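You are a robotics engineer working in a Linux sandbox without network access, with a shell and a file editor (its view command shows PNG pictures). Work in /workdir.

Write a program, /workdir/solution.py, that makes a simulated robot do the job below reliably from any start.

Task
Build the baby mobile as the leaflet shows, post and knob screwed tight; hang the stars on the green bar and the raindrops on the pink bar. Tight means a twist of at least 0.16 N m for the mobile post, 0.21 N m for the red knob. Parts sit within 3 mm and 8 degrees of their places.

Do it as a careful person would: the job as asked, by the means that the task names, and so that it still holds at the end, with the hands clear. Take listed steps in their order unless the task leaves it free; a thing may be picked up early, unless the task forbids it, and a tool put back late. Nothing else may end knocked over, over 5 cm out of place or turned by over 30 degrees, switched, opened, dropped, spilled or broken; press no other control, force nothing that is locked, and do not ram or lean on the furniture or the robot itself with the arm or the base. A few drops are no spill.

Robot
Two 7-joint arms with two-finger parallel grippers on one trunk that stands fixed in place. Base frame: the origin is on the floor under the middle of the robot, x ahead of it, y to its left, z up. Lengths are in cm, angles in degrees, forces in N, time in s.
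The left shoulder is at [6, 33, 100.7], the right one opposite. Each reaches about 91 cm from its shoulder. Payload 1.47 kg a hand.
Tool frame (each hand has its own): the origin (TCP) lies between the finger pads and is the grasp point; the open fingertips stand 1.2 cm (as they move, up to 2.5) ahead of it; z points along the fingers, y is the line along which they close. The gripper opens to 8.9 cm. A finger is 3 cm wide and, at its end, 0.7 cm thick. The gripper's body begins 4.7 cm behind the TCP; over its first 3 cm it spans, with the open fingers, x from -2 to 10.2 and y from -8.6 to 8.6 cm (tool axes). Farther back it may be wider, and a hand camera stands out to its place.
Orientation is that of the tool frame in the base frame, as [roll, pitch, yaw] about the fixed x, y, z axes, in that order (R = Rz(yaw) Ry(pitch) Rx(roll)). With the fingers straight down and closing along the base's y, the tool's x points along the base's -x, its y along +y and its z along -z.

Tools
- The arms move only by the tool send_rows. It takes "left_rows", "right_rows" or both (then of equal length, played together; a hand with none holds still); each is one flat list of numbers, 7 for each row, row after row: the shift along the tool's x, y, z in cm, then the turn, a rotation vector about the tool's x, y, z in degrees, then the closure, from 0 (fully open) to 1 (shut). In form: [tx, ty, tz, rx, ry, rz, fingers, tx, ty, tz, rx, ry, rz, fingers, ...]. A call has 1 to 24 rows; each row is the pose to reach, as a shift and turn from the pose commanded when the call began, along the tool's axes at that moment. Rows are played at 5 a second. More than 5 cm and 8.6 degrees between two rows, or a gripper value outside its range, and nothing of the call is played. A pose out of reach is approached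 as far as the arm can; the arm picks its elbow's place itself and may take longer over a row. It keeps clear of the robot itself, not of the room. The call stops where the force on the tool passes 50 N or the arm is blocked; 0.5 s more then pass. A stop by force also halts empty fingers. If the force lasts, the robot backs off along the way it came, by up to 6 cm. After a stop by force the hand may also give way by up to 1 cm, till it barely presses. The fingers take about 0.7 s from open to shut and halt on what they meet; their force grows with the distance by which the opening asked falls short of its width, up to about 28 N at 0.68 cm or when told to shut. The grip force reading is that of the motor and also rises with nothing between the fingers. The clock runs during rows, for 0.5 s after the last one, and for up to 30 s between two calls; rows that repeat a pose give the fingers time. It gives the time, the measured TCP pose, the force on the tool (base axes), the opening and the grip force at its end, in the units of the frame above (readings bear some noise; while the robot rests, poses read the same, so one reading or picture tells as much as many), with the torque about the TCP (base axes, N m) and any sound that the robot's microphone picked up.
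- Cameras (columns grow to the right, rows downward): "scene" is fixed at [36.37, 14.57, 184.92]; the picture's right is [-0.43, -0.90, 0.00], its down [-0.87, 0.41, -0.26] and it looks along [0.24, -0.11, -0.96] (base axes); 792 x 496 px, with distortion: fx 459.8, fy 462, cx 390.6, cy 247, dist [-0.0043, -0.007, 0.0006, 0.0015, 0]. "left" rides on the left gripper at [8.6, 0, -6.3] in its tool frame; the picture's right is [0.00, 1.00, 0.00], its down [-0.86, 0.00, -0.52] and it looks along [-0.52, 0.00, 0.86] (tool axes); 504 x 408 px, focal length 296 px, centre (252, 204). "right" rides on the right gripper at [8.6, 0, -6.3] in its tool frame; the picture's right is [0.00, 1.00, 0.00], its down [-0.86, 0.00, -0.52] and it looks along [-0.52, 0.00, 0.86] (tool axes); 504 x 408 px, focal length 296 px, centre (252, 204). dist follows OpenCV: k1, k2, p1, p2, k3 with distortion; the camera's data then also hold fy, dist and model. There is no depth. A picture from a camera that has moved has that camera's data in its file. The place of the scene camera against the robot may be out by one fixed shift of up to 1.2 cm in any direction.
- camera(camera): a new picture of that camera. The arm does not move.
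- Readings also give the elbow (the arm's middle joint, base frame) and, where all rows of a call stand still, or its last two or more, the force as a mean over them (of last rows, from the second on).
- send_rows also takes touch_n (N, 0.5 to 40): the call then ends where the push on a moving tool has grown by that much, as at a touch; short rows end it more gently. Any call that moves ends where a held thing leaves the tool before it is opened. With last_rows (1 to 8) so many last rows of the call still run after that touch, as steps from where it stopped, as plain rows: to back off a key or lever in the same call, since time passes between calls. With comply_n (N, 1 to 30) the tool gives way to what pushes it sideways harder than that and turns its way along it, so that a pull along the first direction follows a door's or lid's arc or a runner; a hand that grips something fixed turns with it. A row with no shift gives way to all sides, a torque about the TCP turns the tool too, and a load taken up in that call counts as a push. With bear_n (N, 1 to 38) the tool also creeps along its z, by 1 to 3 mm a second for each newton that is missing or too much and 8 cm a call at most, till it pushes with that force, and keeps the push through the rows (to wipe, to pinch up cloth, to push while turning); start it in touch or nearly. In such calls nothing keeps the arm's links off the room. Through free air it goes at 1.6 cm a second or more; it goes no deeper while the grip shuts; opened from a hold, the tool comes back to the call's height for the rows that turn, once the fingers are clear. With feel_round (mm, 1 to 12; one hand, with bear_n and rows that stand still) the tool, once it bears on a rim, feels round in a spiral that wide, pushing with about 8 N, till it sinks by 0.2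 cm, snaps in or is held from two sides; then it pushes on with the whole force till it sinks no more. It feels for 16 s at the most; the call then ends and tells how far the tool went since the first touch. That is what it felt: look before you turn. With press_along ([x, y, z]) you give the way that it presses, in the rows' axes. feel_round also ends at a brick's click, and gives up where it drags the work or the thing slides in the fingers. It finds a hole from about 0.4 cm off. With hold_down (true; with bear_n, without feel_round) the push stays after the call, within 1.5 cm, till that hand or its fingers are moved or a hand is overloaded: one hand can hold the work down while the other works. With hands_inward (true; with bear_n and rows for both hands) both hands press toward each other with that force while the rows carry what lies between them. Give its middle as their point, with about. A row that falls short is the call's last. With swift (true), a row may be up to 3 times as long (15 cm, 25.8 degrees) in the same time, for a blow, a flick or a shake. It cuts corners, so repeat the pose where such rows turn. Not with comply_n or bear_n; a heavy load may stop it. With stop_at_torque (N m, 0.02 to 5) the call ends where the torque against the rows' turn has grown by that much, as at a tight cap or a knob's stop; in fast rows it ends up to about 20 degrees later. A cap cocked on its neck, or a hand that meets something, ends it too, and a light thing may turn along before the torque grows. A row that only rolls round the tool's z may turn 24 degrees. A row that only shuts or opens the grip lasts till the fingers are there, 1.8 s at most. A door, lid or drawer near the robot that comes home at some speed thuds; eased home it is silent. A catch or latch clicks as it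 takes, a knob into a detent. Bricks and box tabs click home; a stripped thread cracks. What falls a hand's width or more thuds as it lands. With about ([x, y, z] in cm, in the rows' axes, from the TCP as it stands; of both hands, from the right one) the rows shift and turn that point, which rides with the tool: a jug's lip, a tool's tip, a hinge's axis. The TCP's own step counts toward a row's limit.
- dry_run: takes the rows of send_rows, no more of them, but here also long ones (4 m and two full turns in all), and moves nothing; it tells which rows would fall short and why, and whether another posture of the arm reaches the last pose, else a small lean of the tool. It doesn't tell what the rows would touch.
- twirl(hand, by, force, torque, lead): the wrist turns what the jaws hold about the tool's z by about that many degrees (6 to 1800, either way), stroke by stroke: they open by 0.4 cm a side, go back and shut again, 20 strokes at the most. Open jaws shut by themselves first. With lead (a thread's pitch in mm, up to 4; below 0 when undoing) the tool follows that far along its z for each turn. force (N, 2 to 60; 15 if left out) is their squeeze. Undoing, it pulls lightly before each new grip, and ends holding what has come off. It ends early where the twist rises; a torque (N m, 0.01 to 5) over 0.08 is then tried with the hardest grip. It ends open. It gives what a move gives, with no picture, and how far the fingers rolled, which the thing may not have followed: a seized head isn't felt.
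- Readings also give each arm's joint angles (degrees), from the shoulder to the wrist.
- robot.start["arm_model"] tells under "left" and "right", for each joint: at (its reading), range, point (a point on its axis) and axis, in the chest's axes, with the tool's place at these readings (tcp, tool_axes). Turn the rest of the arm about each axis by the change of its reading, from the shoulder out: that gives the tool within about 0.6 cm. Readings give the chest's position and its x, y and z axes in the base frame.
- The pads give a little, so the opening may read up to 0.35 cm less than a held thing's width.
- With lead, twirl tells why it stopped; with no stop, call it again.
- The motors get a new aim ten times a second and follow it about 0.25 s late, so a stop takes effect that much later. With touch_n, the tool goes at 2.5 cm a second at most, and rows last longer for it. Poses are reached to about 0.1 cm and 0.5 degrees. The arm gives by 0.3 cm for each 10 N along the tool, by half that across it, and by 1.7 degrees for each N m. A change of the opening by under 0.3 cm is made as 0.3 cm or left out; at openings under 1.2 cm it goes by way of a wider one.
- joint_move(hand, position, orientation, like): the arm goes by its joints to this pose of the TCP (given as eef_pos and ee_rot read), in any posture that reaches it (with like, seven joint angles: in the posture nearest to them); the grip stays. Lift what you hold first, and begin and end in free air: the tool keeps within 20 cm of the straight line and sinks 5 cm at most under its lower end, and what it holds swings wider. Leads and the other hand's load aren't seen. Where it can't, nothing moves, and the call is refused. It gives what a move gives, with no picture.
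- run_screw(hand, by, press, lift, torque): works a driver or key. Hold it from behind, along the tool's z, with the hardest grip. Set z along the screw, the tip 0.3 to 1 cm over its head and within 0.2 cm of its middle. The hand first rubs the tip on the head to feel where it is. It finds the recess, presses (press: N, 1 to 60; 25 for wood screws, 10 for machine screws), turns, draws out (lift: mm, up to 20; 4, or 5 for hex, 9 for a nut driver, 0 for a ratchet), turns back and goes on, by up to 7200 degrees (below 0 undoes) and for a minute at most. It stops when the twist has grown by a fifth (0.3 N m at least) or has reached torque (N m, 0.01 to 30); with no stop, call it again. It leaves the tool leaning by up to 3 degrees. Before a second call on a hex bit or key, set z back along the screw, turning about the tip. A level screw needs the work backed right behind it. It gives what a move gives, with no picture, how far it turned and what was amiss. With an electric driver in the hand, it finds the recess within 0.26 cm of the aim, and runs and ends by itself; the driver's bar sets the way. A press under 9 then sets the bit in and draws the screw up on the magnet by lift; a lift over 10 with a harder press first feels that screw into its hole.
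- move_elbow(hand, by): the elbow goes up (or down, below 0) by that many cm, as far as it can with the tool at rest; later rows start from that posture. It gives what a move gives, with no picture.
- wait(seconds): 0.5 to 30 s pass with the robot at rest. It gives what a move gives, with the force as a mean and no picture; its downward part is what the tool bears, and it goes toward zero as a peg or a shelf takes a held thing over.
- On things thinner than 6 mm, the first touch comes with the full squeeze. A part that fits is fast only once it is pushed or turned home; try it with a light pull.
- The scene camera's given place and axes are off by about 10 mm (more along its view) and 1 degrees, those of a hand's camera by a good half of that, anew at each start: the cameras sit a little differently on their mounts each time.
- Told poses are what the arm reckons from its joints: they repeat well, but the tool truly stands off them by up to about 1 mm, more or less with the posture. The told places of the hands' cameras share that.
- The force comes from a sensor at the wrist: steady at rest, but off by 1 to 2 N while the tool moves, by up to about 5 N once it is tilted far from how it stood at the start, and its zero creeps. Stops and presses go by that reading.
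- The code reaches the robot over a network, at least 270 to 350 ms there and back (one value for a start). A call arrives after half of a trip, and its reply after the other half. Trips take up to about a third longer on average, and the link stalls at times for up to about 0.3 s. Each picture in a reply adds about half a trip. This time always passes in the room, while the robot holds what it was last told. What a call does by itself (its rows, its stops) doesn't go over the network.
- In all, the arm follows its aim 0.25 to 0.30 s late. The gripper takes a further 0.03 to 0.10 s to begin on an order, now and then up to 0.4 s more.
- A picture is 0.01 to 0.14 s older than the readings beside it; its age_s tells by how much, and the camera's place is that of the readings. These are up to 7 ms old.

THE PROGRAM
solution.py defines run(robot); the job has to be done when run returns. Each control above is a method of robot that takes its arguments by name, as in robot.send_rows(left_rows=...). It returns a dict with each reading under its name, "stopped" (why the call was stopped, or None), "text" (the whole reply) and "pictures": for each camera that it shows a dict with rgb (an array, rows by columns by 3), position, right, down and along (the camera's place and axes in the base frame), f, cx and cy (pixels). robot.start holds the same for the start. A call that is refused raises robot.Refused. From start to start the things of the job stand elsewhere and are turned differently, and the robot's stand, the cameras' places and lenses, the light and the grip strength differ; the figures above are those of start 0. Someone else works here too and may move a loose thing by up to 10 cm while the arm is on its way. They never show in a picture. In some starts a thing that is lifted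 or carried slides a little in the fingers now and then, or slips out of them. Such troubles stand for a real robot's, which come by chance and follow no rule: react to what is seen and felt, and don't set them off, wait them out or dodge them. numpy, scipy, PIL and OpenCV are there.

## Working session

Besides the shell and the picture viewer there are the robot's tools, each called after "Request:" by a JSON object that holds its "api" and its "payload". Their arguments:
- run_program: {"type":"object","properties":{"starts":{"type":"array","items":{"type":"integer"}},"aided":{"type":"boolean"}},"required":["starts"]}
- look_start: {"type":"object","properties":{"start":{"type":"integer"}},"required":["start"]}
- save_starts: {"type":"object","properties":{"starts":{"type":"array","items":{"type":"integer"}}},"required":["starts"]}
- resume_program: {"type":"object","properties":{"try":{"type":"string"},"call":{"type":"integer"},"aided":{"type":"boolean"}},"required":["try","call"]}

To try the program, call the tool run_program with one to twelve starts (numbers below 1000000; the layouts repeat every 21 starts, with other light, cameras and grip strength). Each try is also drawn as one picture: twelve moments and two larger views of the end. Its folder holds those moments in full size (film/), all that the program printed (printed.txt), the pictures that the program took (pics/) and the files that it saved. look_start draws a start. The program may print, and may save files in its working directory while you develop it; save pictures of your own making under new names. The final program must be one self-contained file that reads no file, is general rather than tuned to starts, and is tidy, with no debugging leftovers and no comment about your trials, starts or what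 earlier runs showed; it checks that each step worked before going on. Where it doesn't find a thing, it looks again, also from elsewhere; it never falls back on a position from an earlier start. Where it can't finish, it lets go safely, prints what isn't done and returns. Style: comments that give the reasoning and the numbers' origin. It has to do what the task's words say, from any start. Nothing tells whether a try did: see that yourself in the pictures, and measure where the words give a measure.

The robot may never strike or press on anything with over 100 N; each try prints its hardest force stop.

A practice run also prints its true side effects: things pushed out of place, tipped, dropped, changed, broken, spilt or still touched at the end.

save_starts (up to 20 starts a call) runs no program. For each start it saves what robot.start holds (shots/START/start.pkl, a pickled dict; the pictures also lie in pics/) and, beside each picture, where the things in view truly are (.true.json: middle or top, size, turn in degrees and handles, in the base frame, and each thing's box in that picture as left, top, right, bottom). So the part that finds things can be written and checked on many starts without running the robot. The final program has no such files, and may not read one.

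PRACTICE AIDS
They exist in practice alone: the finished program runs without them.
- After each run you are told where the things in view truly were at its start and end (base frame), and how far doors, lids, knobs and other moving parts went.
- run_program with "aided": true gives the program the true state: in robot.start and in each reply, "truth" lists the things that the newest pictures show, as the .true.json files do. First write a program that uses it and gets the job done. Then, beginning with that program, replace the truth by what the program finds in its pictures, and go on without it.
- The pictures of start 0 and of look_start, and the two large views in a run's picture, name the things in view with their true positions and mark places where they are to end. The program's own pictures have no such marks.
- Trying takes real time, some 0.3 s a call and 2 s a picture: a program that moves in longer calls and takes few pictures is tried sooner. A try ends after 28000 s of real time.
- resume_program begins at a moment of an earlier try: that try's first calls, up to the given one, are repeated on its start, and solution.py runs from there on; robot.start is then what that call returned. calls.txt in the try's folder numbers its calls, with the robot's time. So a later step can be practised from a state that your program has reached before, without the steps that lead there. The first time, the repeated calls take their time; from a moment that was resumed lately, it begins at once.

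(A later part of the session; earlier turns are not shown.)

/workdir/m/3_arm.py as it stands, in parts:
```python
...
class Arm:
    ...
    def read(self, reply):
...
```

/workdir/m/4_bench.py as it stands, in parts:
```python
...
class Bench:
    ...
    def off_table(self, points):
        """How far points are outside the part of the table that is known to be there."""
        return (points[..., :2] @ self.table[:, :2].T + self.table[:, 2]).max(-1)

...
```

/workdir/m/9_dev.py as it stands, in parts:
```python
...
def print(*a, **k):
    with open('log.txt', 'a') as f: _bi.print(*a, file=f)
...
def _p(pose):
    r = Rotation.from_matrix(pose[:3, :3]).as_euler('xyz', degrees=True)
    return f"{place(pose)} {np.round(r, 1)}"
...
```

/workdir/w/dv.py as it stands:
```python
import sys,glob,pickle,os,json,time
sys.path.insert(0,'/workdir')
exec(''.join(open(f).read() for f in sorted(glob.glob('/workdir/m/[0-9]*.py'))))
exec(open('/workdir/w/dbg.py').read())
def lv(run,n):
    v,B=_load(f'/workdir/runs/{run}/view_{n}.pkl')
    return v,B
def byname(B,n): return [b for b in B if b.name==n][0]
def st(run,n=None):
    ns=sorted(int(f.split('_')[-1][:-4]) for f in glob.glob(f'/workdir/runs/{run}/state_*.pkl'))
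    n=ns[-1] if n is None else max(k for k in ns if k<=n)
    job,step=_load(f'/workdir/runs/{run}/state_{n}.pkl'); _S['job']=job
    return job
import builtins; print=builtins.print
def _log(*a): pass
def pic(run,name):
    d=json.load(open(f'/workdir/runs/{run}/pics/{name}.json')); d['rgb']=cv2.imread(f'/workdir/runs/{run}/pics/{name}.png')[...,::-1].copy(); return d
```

View /workdir/w/o.jpg

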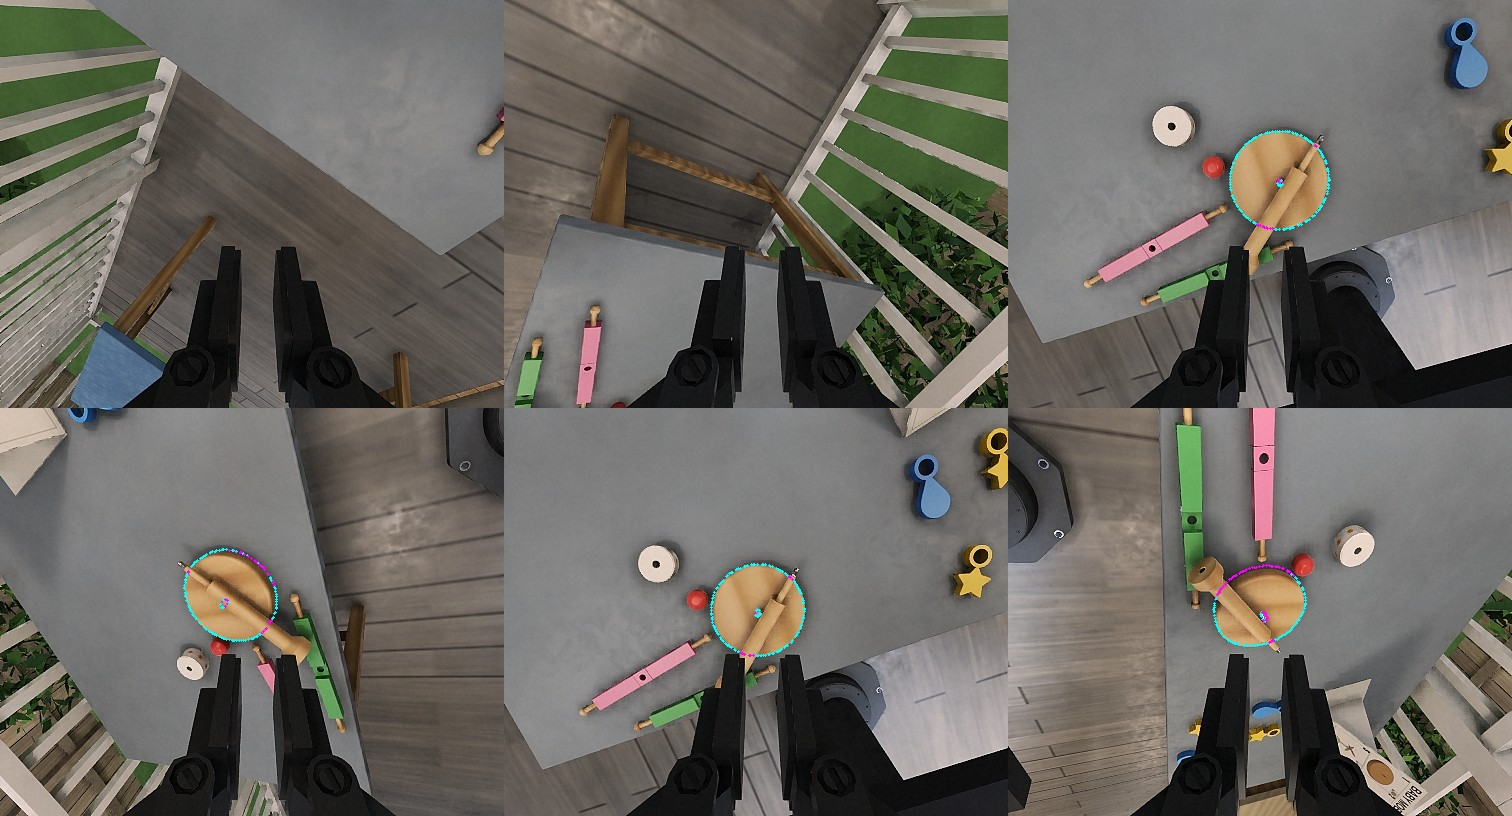

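```bash
cd /workdir; grep -n "" runs/050_start193/log.txt | sed -n '/STEP 3/,/STEP 4/p' | head -50 | cut -c1-200; cat w/slips.py | head -40; cat w/cal0.txt w/cal1.txt
```

```text
59:[158 346s] === STEP 3 make_room 
60:[158 346s] clear_away knob  
61:[158 346s] move_aside knob  
62:[158 346s] take left knob 
63:[165 370s]   believe knob True sup 0.90 n 51 [79.08  0.23 75.39] [-0.  -0.1 -0.2]  err [-0.12 -0.07 -0.01] tyaw 50.0 ttilt 0
64:[168 374s]   believe knob True sup 0.95 n 99 [79.1   0.22 75.36] [-0.  -0.1 -1.4]  err [-0.1  -0.08 -0.04] tyaw 50.0 ttilt 0
65:[174 385s]   grip left True 3.16/3.2 27.9 [78.02  0.23 77.16] [179.9 -29.9  -1.5] F [ 0.6  0.8 -0.3]
66:[177 389s] set_down left 
67:[178 396s] TROUBLE the knob slipped out of the fingers < send < play < travel < go < set_down < move_aside < clear_away < make_room
68:Trying again: the knob slipped out of the fingers.
69:[178 396s] withdraw left
70:[179 397s]    SOUND ['heard: thud, thud']
71:[180 400s] withdraw right
72:[180 400s] === STEP 3 make_room 
73:Done: making room.
74:[180 400s] === STEP 4 screw post 0.16
exec(open('/workdir/w/dv.py').read())
import re
rows=[]
for f in sorted(glob.glob('/workdir/runs/0[3-9][0-9]_*/log.txt')):
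    run=f.split('/')[-2]; L=open(f).read().split('\n')
    for i,l in enumerate(L):
        m=re.search(r'^\[(\d+) .*TROUBLE the (.*) slipped out of the fingers < (.*)',l)
        if not m: continue
        n,name=int(m.group(1)),m.group(2)
        ns=sorted(int(g.split('_')[-1][:-4]) for g in glob.glob(f'/workdir/runs/{run}/state_*.pkl'))
        ns=[k for k in ns if k>=n]
        if not ns: continue
        try: job,_=_load(f'/workdir/runs/{run}/state_{ns[0]}.pkl')
        except Exception as e: continue
        c=[b for b in job.bodies if b.name==name and not b.sure]
        if not c: continue
        b=max(c,key=lambda b:b.middle[2])
        end=None
        for l2 in L[i:]:
            if 'nowhere' in l2: break
            m2=re.search(r'believe '+name+r' True sup \S+ n \S+ \[([^\]]*)\] \[([^\]]*)\]',l2)
            if m2 and 'held' not in l2:
                p=shift([float(x) for x in m2.group(1).split()]); p[:3,:3]=Rotation.from_euler('xyz',[float(x) for x in m2.group(2).split()],degrees=True).as_matrix()
                e=b.at(p).middle
                if any(o is not b and o.name==name and norm(o.middle-e)<2 for o in job.bodies): continue
                end=e; break
        # time since the grip
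        g=[l2 for l2 in L[:i] if ' grip ' in l2][-1]; dt=int(l.split()[1][:-2])-int(g.split()[1][:-2])
        rows.append((name,b.height,run,n,b.middle,end,job.off_table(b.middle),dt,m.group(3).replace('send < ','').replace('play < ','').replace('travel < go < ','go ')[:28], level_distance(b.middle,place(job.mobile.pose))))
for r in sorted(rows,key=lambda r:(r[0][-3:],r[1])):
    print(f'{r[0]:9s} h {r[1]:5.1f} {r[2]} {r[3]:4d} at',np.round(r[4][:2]),'edge %.0f mob %.0f'%(r[6],r[9]),'moved',None if r[5] is None else np.round((r[5]-r[4])[:2]),'dt',r[7],r[8])
050_start200 l raised 6 / 9 fing [0.83 0.84] [0.37 0.39] [0.82 0.84] A-B [ 0.01  0.49 -0.8 ] B-0 [-0.01  0.12 -0.07] med 0.92
050_start199 l raised 7 / 9 fing [0.75 0.84] [0.37 0.46] [0.75 0.84] A-B [ 0.03  0.4  -0.64] B-0 [ 0.05  0.12 -0.07] med 0.92
```

```bash
cd /workdir; cat > /tmp/a.py <<'E'
exec(open('/workdir/w/dv.py').read())
run='050_start193'
job=st(run,180)
print(job.knob.pose, job.off_table(job.knob.middle), job.mobile.middle, job.knob.sure)
for b in job.bodies: print(b.name,b.middle)
print(_p(job.arms[0].pose))
E
OMP_NUM_THREADS=1 python /tmp/a.py; grep -nE "^ *(19[0-9]|2[0-3][0-9])\b" runs/050_start193/calls.txt | cut -c1-160 | head -50; ls runs/050_start193/film
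```

```text
[[-0.    1.   -0.   62.61]
 [-1.   -0.   -0.   47.59]
 [-0.    0.    1.   80.39]
 [ 0.    0.    0.    1.  ]] -10.057223988195325 [59.95  4.88 75.85] False
leaflet [104.44 -20.42  87.24]
foot [59.95  4.88 75.85]
green bar [62.21 40.09 74.84]
pink bar [64.98 32.52 74.88]
post [71.58 15.6  75.61]
star [ 62.36 -23.27  74.88]
star [ 80.61 -36.88  74.76]
raindrop [ 75.98 -21.6   74.82]
raindrop [ 67.15 -34.7   74.82]
knob [62.61 47.59 80.39]
drum [79.94 20.28 75.43]
[62.59 51.12 86.52] [-179.7  -29.8  -90.3]
190:190 429.2 s send_rows
191:191 430.3 s send_rows
192:192 431.3 s send_rows
193:193 432.3 s send_rows
194:194 433.6 s send_rows
195:195 434.9 s wait
196:196 435.2 s camera
197:197 437.0 s send_rows
198:198 442.4 s send_rows
199:199 443.8 s move_elbow
200:200 445.1 s wait
201:201 445.5 s camera
202:202 448.8 s send_rows
203:203 452.0 s send_rows
204:204 453.3 s send_rows
205:205 454.9 s send_rows
206:206 456.2 s wait
207:207 456.6 s camera
208:208 462.6 s send_rows
209:209 463.9 s wait
210:210 464.2 s camera
211:211 465.0 s camera
212:212 467.0 s send_rows
213:213 468.3 s wait
214:214 468.6 s camera
215:215 469.4 s camera
216:216 470.9 s send_rows
217:217 473.9 s send_rows
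218:218 474.9 s send_rows
219:219 476.2 s send_rows
220:220 477.5 s wait
221:221 477.9 s camera
222:222 479.7 s send_rows
223:223 481.0 s wait
224:224 481.3 s camera
225:225 485.1 s send_rows
226:226 486.5 s wait
227:227 486.8 s camera
228:228 488.7 s send_rows
229:229 490.1 s wait
230:230 490.4 s camera
231:231 492.1 s send_rows
232:232 493.1 s send_rows
233:233 494.1 s send_rows
234:234 498.3 s send_rows
235:235 500.4 s send_rows
236:236 505.2 s send_rows
237:237 506.8 s send_rows
238:238 508.1 s send_rows
239:239 509.6 s send_rows
00_0s.png
01_178s.png
02_418s.png
03_723s.png
04_1116s.png
05_1577s.png
06_2154s.png
07_2599s.png
08_3012s.png
09_3252s.png
10_3656s.png
11_4100s.png
```

View /workdir/runs/050_start193/film.png

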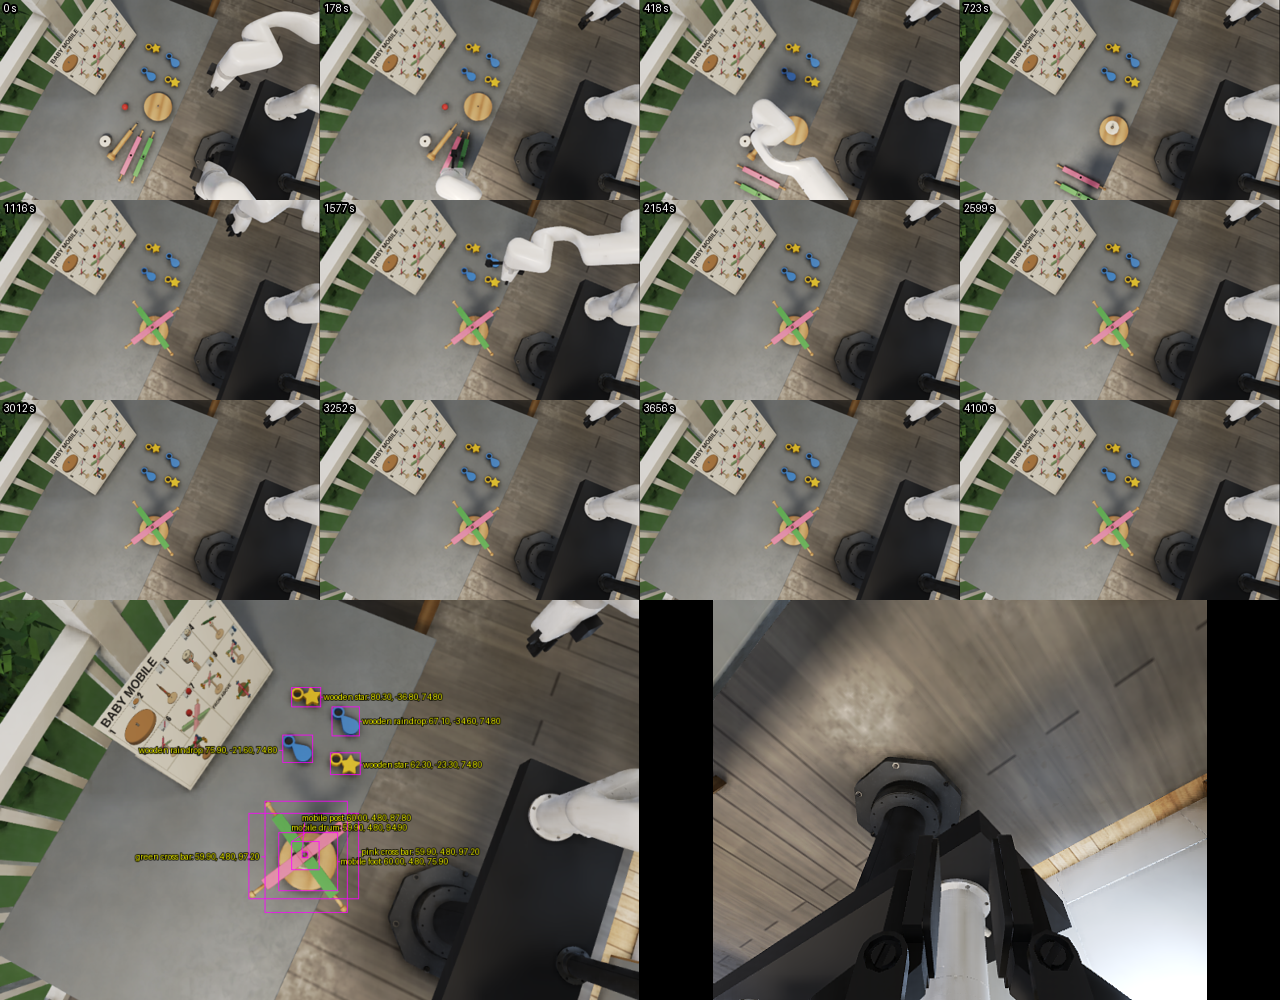

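```bash
cd /workdir; OMP_NUM_THREADS=1 python w/slips.py | cut -c1-130; cat w/cal0.txt w/cal1.txt
```

```text
pink bar  h   4.9 032_start109 2098 at [65. 35.] edge -11 mob 26 moved [-0.  0.] dt 3 line < take < move_aside < f
green bar h   4.9 046_start164  285 at [53. 33.] edge -4 mob 29 moved [0. 0.] dt 3 line < take < fetch < stack
green bar h   5.0 050_start193   71 at [61. 23.] edge -8 mob 30 moved [-1. -3.] dt 6 go set_down < move_aside < c
green bar h   5.1 043_start170  502 at [67. 47.] edge -9 mob 26 moved [-0. -0.] dt 4 line < take < fetch < stack
green bar h   5.1 043_start160   70 at [54. 13.] edge -6 mob 29 moved [1. 0.] dt 4 line < take < move_aside < c
pink bar  h   5.1 032_start109 1455 at [65. 35.] edge -11 mob 26 moved [-0.  0.] dt 3 line < take < move_aside < f
pink bar  h   5.1 032_start109 1565 at [65. 35.] edge -11 mob 26 moved [-0.  0.] dt 4 line < take < move_aside < f
pink bar  h   5.3 049_start183  117 at [77. 17.] edge -29 mob 19 moved [-0.  0.] dt 5 go set_down < move_aside < c
pink bar  h   7.3 046_start162   92 at [74. 20.] edge -26 mob 19 moved [ 2. -1.] dt 6 go set_down < move_aside < c
green bar h   9.5 046_start164  315 at [58. 28.] edge -10 mob 23 moved [-4.  4.] dt 7 go bring < stack
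green bar h  11.0 042_start144  398 at [58. 18.] edge -9 mob 16 moved [-4.  6.] dt 7 go bring < stack
pink bar  h  12.4 049_start187  344 at [70. 30.] edge -14 mob 25 moved [-2.  3.] dt 10 go bring < stack
pink bar  h  13.5 046_start161  476 at [66. 31.] edge -18 mob 35 moved [-1.  4.] dt 9 go bring < stack
pink bar  h  14.5 032_start109  421 at [67. 33.] edge -13 mob 25 moved [-2. -3.] dt 8 go bring < stack
pink bar  h  23.7 046_start162  401 at [89. 36.] edge -30 mob 41 moved [  2. -10.] dt 12 go bring < stack
knob      h   3.8 049_start187  131 at [65. 25.] edge -11 mob 20 moved [12. -8.] dt 13 feel < set_down < move_aside
knob      h   3.9 042_start141  565 at [50.  5.] edge -2 mob 9 moved [-1. -1.] dt 3 line < take < move_aside < f
knob      h   4.6 046_start162  471 at [50.  5.] edge -2 mob 11 moved [ 2. -5.] dt 3 line < take < move_aside < f
knob      h   4.7 050_start191  488 at [75. 31.] edge -16 mob 13 moved [ 1. -1.] dt 3 line < take < move_aside < f
knob      h   4.9 030_start101  445 at [63. 34.] edge -14 mob 28 moved [-4.  1.] dt 9 go set_down < move_aside < f
knob      h   4.9 046_start171  460 at [63. 25.] edge -14 mob 27 moved [5. 2.] dt 4 line < take < fetch < start_
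knob      h   5.0 032_start109  186 at [60. 55.] edge -5 mob 46 moved [-6. -9.] dt 19 feel < set_down < move_aside
knob      h   5.0 050_start193  178 at [63. 48.] edge -10 mob 43 moved None dt 11 go set_down < move_aside < c
knob      h   5.0 042_start138  597 at [72. 35.] edge -18 mob 22 moved [ 0. -1.] dt 4 line < take < fetch < start_
knob      h   5.1 042_start148  331 at [65. 30.] edge -17 mob 26 moved [-7. -7.] dt 5 go set_down < move_aside < f
knob      h   7.7 046_start162  507 at [60. 34.] edge -11 mob 28 moved None dt 12 go set_down < move_aside < f
knob      h  12.0 049_start182  581 at [70. 19.] edge -22 mob 25 moved [-3. -5.] dt 8 go bring < start_thread < sc
knob      h  13.1 043_start156  405 at [63. 39.] edge -15 mob 34 moved [ 14. -26.] dt 7 go bring < start_thread < sc
knob      h  18.6 049_start182  636 at [62. 20.] edge -14 mob 22 moved [-11.   5.] dt 8 go bring < start_thread < sc
knob      h  22.7 049_start187  510 at [63. 28.] edge -9 mob 22 moved None dt 8 go bring < start_thread < sc
knob      h  23.1 043_start152  463 at [61. 25.] edge -12 mob 22 moved [  4. -14.] dt 8 go bring < start_thread < sc
foot      h  -0.1 042_start138  179 at [74.  6.] edge -21 mob 0 moved [ 2. -1.] dt 6 feel < slide_foot < place_fo
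foot      h   0.1 042_start138  149 at [78.  3.] edge -25 mob 0 moved [ 0. -0.] dt 5 feel < slide_foot < place_fo
post      h   5.0 032_start123  143 at [62. 50.] edge -13 mob 47 moved [0. 1.] dt 3 line < take < move_aside < f
post      h   5.0 041_start137  176 at [60. 53.] edge -6 mob 54 moved [-0.  0.] dt 4 line < take < move_aside < f
post      h   5.1 046_start162  137 at [79. 31.] edge -30 mob 31 moved [-0.  0.] dt 4 go set_down < move_aside < f
post      h   5.1 046_start171  136 at [62. 25.] edge -14 mob 28 moved [-0.  0.] dt 3 line < take < move_aside < f
post      h   5.3 050_start196   93 at [60. 15.] edge -11 mob 5 moved None dt 10 go set_down < move_aside < f
post      h   6.8 046_start165   94 at [83. 17.] edge -35 mob 28 moved [ 8. -2.] dt 7 go set_down < move_aside < f
post      h   7.3 032_start112   71 at [60. 16.] edge -11 mob 22 moved [ 3. -1.] dt 5 go set_down < move_aside < c
post      h   8.0 041_start137  127 at [83. 23.] edge -34 mob 36 moved [ 6. -6.] dt 7 go set_down < move_aside < f
post      h   8.1 041_start137  240 at [60. 41.] edge -11 mob 43 moved [0. 8.] dt 15 go bring < start_thread < sc
raindrop  h   3.5 050_start200  882 at [ 58. -31.] edge -10 mob 31 moved [ 1. -2.] dt 8 go bring < hang
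raindrop  h   4.7 049_start179  962 at [ 73. -23.] edge -25 mob 27 moved [ 0. -0.] dt 4 line < take < fetch < hang
raindrop  h   4.9 043_start160  967 at [ 72. -30.] edge -23 mob 32 moved [2. 0.] dt 4 line < take < fetch < hang
raindrop  h   4.9 046_start164 1052 at [53. -1.] edge -4 mob 15 moved [ 1. -2.] dt 8 go bring < hang
raindrop  h   4.9 032_start112  771 at [ 55. -36.] edge -6 mob 37 moved [ 0. -0.] dt 4 line < take < fetch < hang
raindrop  h  10.7 049_start188  760 at [ 54. -13.] edge -5 mob 21 moved None dt 9 go bring < hang
raindrop  h  11.8 049_start180  905 at [ 59. -26.] edge -5 mob 43 moved [ 5. -4.] dt 9 go bring < hang
raindrop  h  14.2 042_start138 1081 at [66. -2.] edge -13 mob 16 moved [-4. -5.] dt 17 go bring < hang
raindrop  h  14.8 046_start161 1079 at [ 59. -21.] edge -11 mob 19 moved [-3.  8.] dt 11 go bring < hang
raindrop  h  15.4 030_start101 1029 at [ 60. -11.] edge -11 mob 16 moved [5. 6.] dt 26 line < settle < hang
raindrop  h  15.4 046_start167  829 at [ 64. -10.] edge -15 mob 16 moved [-9.  5.] dt 11 go bring < hang
raindrop  h  15.4 043_start153  799 at [57. -7.] edge -8 mob 16 moved [-2.  6.] dt 17 go bring < hang
drum      h   3.0 050_start191  222 at [75.  4.] edge -17 mob 19 moved [4. 6.] dt 6 go set_down < move_aside < c
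drum      h   3.5 046_start161  150 at [76. -2.] edge -28 mob 20 moved [ 3. -7.] dt 7 go set_down < move_aside < c
drum      h   4.1 049_start183  173 at [81. 22.] edge -32 mob 25 moved [ 2. -7.] dt 7 go set_down < move_aside < c
drum      h   4.8 049_start182  362 at [65. 23.] edge -17 mob 26 moved [-0. -1.] dt 26 go set_down < move_aside < f
drum      h  11.4 049_start182  393 at [64. 15.] edge -16 mob 19 moved [1. 4.] dt 9 go bring < stack
drum      h  12.4 049_start179  318 at [67. 17.] edge -18 mob 20 moved [1. 4.] dt 10 go bring < stack
star      h   4.9 042_start138  865 at [ 63. -17.] edge -10 mob 32 moved [3. 1.] dt 17 go set_down < move_aside < f
star      h   4.9 050_start200  668 at [ 59. -22.] edge -11 mob 22 moved [ 1. -0.] dt 4 line < take < fetch < hang
star      h   4.9 030_start101  721 at [ 59. -11.] edge -11 mob 17 moved [0. 0.] dt 4 line < take < fetch < hang
star      h   4.9 050_start195  617 at [ 57. -17.] edge -8 mob 27 moved [0. 0.] dt 4 line < take < fetch < hang
star      h   5.0 032_start112  587 at [ 72. -31.] edge -23 mob 35 moved [ 1. -0.] dt 22 go set_down < move_aside < f
star      h   5.0 049_start183  779 at [ 59. -10.] edge -10 mob 17 moved [ 5. -0.] dt 4 line < take < fetch < hang
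star      h   8.4 049_start179  774 at [ 64. -32.] edge -16 mob 32 moved [  8. -10.] dt 8 go bring < hang
star      h  11.7 032_start119  681 at [ 57. -19.] edge -8 mob 20 moved [-5.  7.] dt 10 go bring < hang
star      h  12.9 032_start119  713 at [ 58. -21.] edge -9 mob 21 moved [-5.  3.] dt 10 go bring < hang
star      h  15.5 049_start182 1060 at [ 58. -19.] edge -9 mob 17 moved None dt 11 go bring < hang
star      h  16.7 043_start153  652 at [61. -5.] edge -12 mob 14 moved [-4. -8.] dt 25 feel < hang
star      h  17.6 049_start180  739 at [60.  1.] edge -7 mob 16 moved [11. -5.] dt 23 go bring < hang
050_start200 l raised 6 / 9 fing [0.83 0.84] [0.37 0.39] [0.82 0.84] A-B [ 0.01  0.49 -0.8 ] B-0 [-0.01  0.12 -0.07] med 0.92
050_start200 r raised 0 / 10 fing [0.93 0.8 ] [0.93 0.79] [0.93 0.79] A-B [-0.    0.01  0.01] B-0 [ 0.08 -0.04 -0.  ] med 0.92
050_start199 l raised 7 / 9 fing [0.75 0.84] [0.37 0.46] [0.75 0.84] A-B [ 0.03  0.4  -0.64] B-0 [ 0.05  0.12 -0.07] med 0.92
050_start199 r raised 0 / 10 fing [0.79 0.73] [0.79 0.72] [0.79 0.72] A-B [-0. -0.  0.] B-0 [ 0.01  0.02 -0.02] med 0.89
```

```bash
cd /workdir; sleep 240; cat w/cal0.txt w/cal1.txt; top -bn1 | head -12
```

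```text
050_start200 l raised 6 / 9 fing [0.83 0.84] [0.37 0.39] [0.82 0.84] A-B [ 0.01  0.49 -0.8 ] B-0 [-0.01  0.12 -0.07] med 0.92
050_start200 r raised 0 / 10 fing [0.93 0.8 ] [0.93 0.79] [0.93 0.79] A-B [-0.    0.01  0.01] B-0 [ 0.08 -0.04 -0.  ] med 0.92
050_start198 l raised 0 / 10 fing [0.81 0.95] [0.81 0.95] [0.81 0.94] A-B [-0. -0. -0.] B-0 [ 0.01  0.02 -0.03] med 0.93
050_start198 r raised 0 / 9 fing [0.9 0.8] [0.9 0.8] [0.91 0.8 ] A-B [ 0.   -0.01 -0.  ] B-0 [-0.03  0.04 -0.03] med 0.91
050_start196 l raised 0 / 9 fing [0.81 0.91] [0.81 0.91] [0.81 0.91] A-B [-0.  0. -0.] B-0 [ 0.    0.   -0.01] med 0.94
050_start196 r raised 0 / 9 fing [0.85 0.8 ] [0.85 0.79] [0.85 0.79] A-B [-0.  0.  0.] B-0 [ 0.02 -0.01 -0.01] med 0.9
050_start194 l raised 0 / 9 fing [0.84 0.91] [0.85 0.91] [0.84 0.91] A-B [0.01 0.02 0.  ] B-0 [ 0.   -0.06  0.02] med 0.9
050_start194 r raised 0 / 10 fing [0.93 0.82] [0.93 0.83] [0.93 0.83] A-B [ 0. -0.  0.] B-0 [-0.07  0.01 -0.02] med 0.85
050_start192 l raised 0 / 10 fing [0.79 0.88] [0.79 0.88] [0.79 0.87] A-B [ 0.    0.01 -0.  ] B-0 [ 0.01 -0.04  0.01] med 0.9
050_start192 r raised 0 / 10 fing [0.93 0.82] [0.93 0.82] [0.93 0.82] A-B [-0.  0.  0.] B-0 [ 0.01 -0.   -0.01] med 0.88
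050_start190 l raised 0 / 10 fing [0.89 0.95] [0.89 0.92] [0.89 0.94] A-B [0.   0.01 0.  ] B-0 [ 0.03 -0.07  0.04] med 0.93
050_start190 r raised 0 / 10 fing [0.9 0.9] [0.9 0.9] [0.9  0.89] A-B [-0. -0.  0.] B-0 [-0.02  0.   -0.01] med 0.84
049_start188 l raised 0 / 10 fing [0.81 0.92] [0.81 0.91] [0.81 0.91] A-B [0.   0.01 0.  ] B-0 [ 0.04 -0.05  0.01] med 0.86
049_start188 r raised 0 / 10 fing [0.94 0.8 ] [0.94 0.79] [0.94 0.8 ] A-B [0.   0.01 0.  ] B-0 [ 0.03 -0.02  0.01] med 0.88
049_start186 l raised 0 / 10 fing [0.8  0.88] [0.79 0.88] [0.79 0.88] A-B [-0. -0.  0.] B-0 [ 0.06  0.   -0.03] med 0.94
049_start186 r raised 0 / 10 fing [0.84 0.75] [0.83 0.75] [0.83 0.75] A-B [ 0. -0. -0.] B-0 [-0.05  0.01 -0.03] med 0.94
050_start199 l raised 7 / 9 fing [0.75 0.84] [0.37 0.46] [0.75 0.84] A-B [ 0.03  0.4  -0.64] B-0 [ 0.05  0.12 -0.07] med 0.92
050_start199 r raised 0 / 10 fing [0.79 0.73] [0.79 0.72] [0.79 0.72] A-B [-0. -0.  0.] B-0 [ 0.01  0.02 -0.02] med 0.89
050_start197 l raised 0 / 10 fing [0.81 0.87] [0.8  0.87] [0.8  0.87] A-B [-0.  0. -0.] B-0 [ 0.04  0.01 -0.03] med 0.91
050_start197 r raised 0 / 10 fing [0.93 0.85] [0.93 0.85] [0.93 0.85] A-B [-0. -0. -0.] B-0 [ 0.02  0.05 -0.03] med 0.93
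050_start195 l raised 3 / 10 fing [0.81 0.89] [0.81 0.89] [0.81 0.89] A-B [-0.01 -0.01  0.01] B-0 [-0.    0.05 -0.05] med 0.92
050_start195 r raised 0 / 9 fing [0.87 0.85] [0.87 0.84] [0.87 0.84] A-B [0. 0. 0.] B-0 [-0.02  0.   -0.02] med 0.89
050_start193 l raised 0 / 10 fing [0.81 0.92] [0.81 0.92] [0.81 0.92] A-B [-0.  0.  0.] B-0 [ 0.03 -0.02 -0.01] med 0.93
050_start193 r raised 0 / 10 fing [0.96 0.87] [0.96 0.87] [0.95 0.87] A-B [-0. -0. -0.] B-0 [-0.02  0.01 -0.02] med 0.92
050_start191 l raised 0 / 10 fing [0.82 0.88] [0.82 0.89] [0.82 0.89] A-B [-0.    0.01  0.  ] B-0 [ 0.05 -0.03 -0.01] med 0.9
050_start191 r raised 0 / 10 fing [0.95 0.85] [0.95 0.84] [0.95 0.85] A-B [-0.    0.02  0.01] B-0 [ 0.01 -0.06  0.01] med 0.9
050_start189 l raised 0 / 10 fing [0.91 0.89] [0.91 0.89] [0.91 0.89] A-B [ 0. -0. -0.] B-0 [-0.01  0.02 -0.01] med 0.92
050_start189 r raised 0 / 10 fing [0.89 0.87] [0.89 0.87] [0.89 0.87] A-B [-0. -0.  0.] B-0 [ 0.04  0.   -0.03] med 0.89
049_start187 l raised 0 / 9 fing [0.88 0.97] [0.88 0.97] [0.88 0.97] A-B [0.01 0.02 0.  ] B-0 [ 0.01 -0.09  0.04] med 0.92
049_start187 r raised 0 / 9 fing [0.9  0.91] [0.88 0.91] [0.89 0.91] A-B [0.01 0.01 0.  ] B-0 [-0.05 -0.05  0.01] med 0.91
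049_start185 l raised 0 / 9 fing [0.84 0.95] [0.84 0.95] [0.84 0.95] A-B [0. 0. 0.] B-0 [ 0.01 -0.01 -0.01] med 0.95
049_start185 r raised 0 / 10 fing [0.87 0.85] [0.86 0.85] [0.86 0.85] A-B [ 0.   -0.01 -0.  ] B-0 [-0.05  0.02 -0.02] med 0.88
049_start183 l raised 0 / 10 fing [0.82 0.91] [0.82 0.91] [0.82 0.91] A-B [ 0.   -0.01 -0.  ] B-0 [ 0.02  0.06 -0.03] med 0.96
top - 03:14:39 up 1 day, 14 min,  0 users,  load average: 2.06, 1.60, 1.30
Tasks: 80 total, 3 running, 77 sleep, 0 d-sleep, 0 stopped, 0 zombie
%Cpu(s): 97.8 us,  2.2 sy,  0.0 ni,  0.0 id,  0.0 wa,  0.0 hi,  0.0 si,  0.0 st 
MiB Mem :   3984.7 total,   3011.5 free,    580.7 used,    684.3 buff/cache     
MiB Swap:      0.0 total,      0.0 free,      0.0 used.   3404.0 avail Mem 

  PID USER      PR  NI    VIRT    RES    SHR S  %CPU  %MEM     TIME+ COMMAND
16506 agent     20   0  425304 124500  49648 R  96.4   3.1   5:42.76 python3.13
16508 agent     20   0  430412 129676  49724 R  96.4   3.2   5:43.29 python3.13
    1 root      10 -10   69396  16000   9976 S   0.0   0.4  10:03.38 process_a+
    2 root      20   0       0      0      0 S   0.0   0.0   0:00.03 kthreadd
    3 root      20   0       0      0      0 S   0.0   0.0   0:00.00 pool_work+
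```

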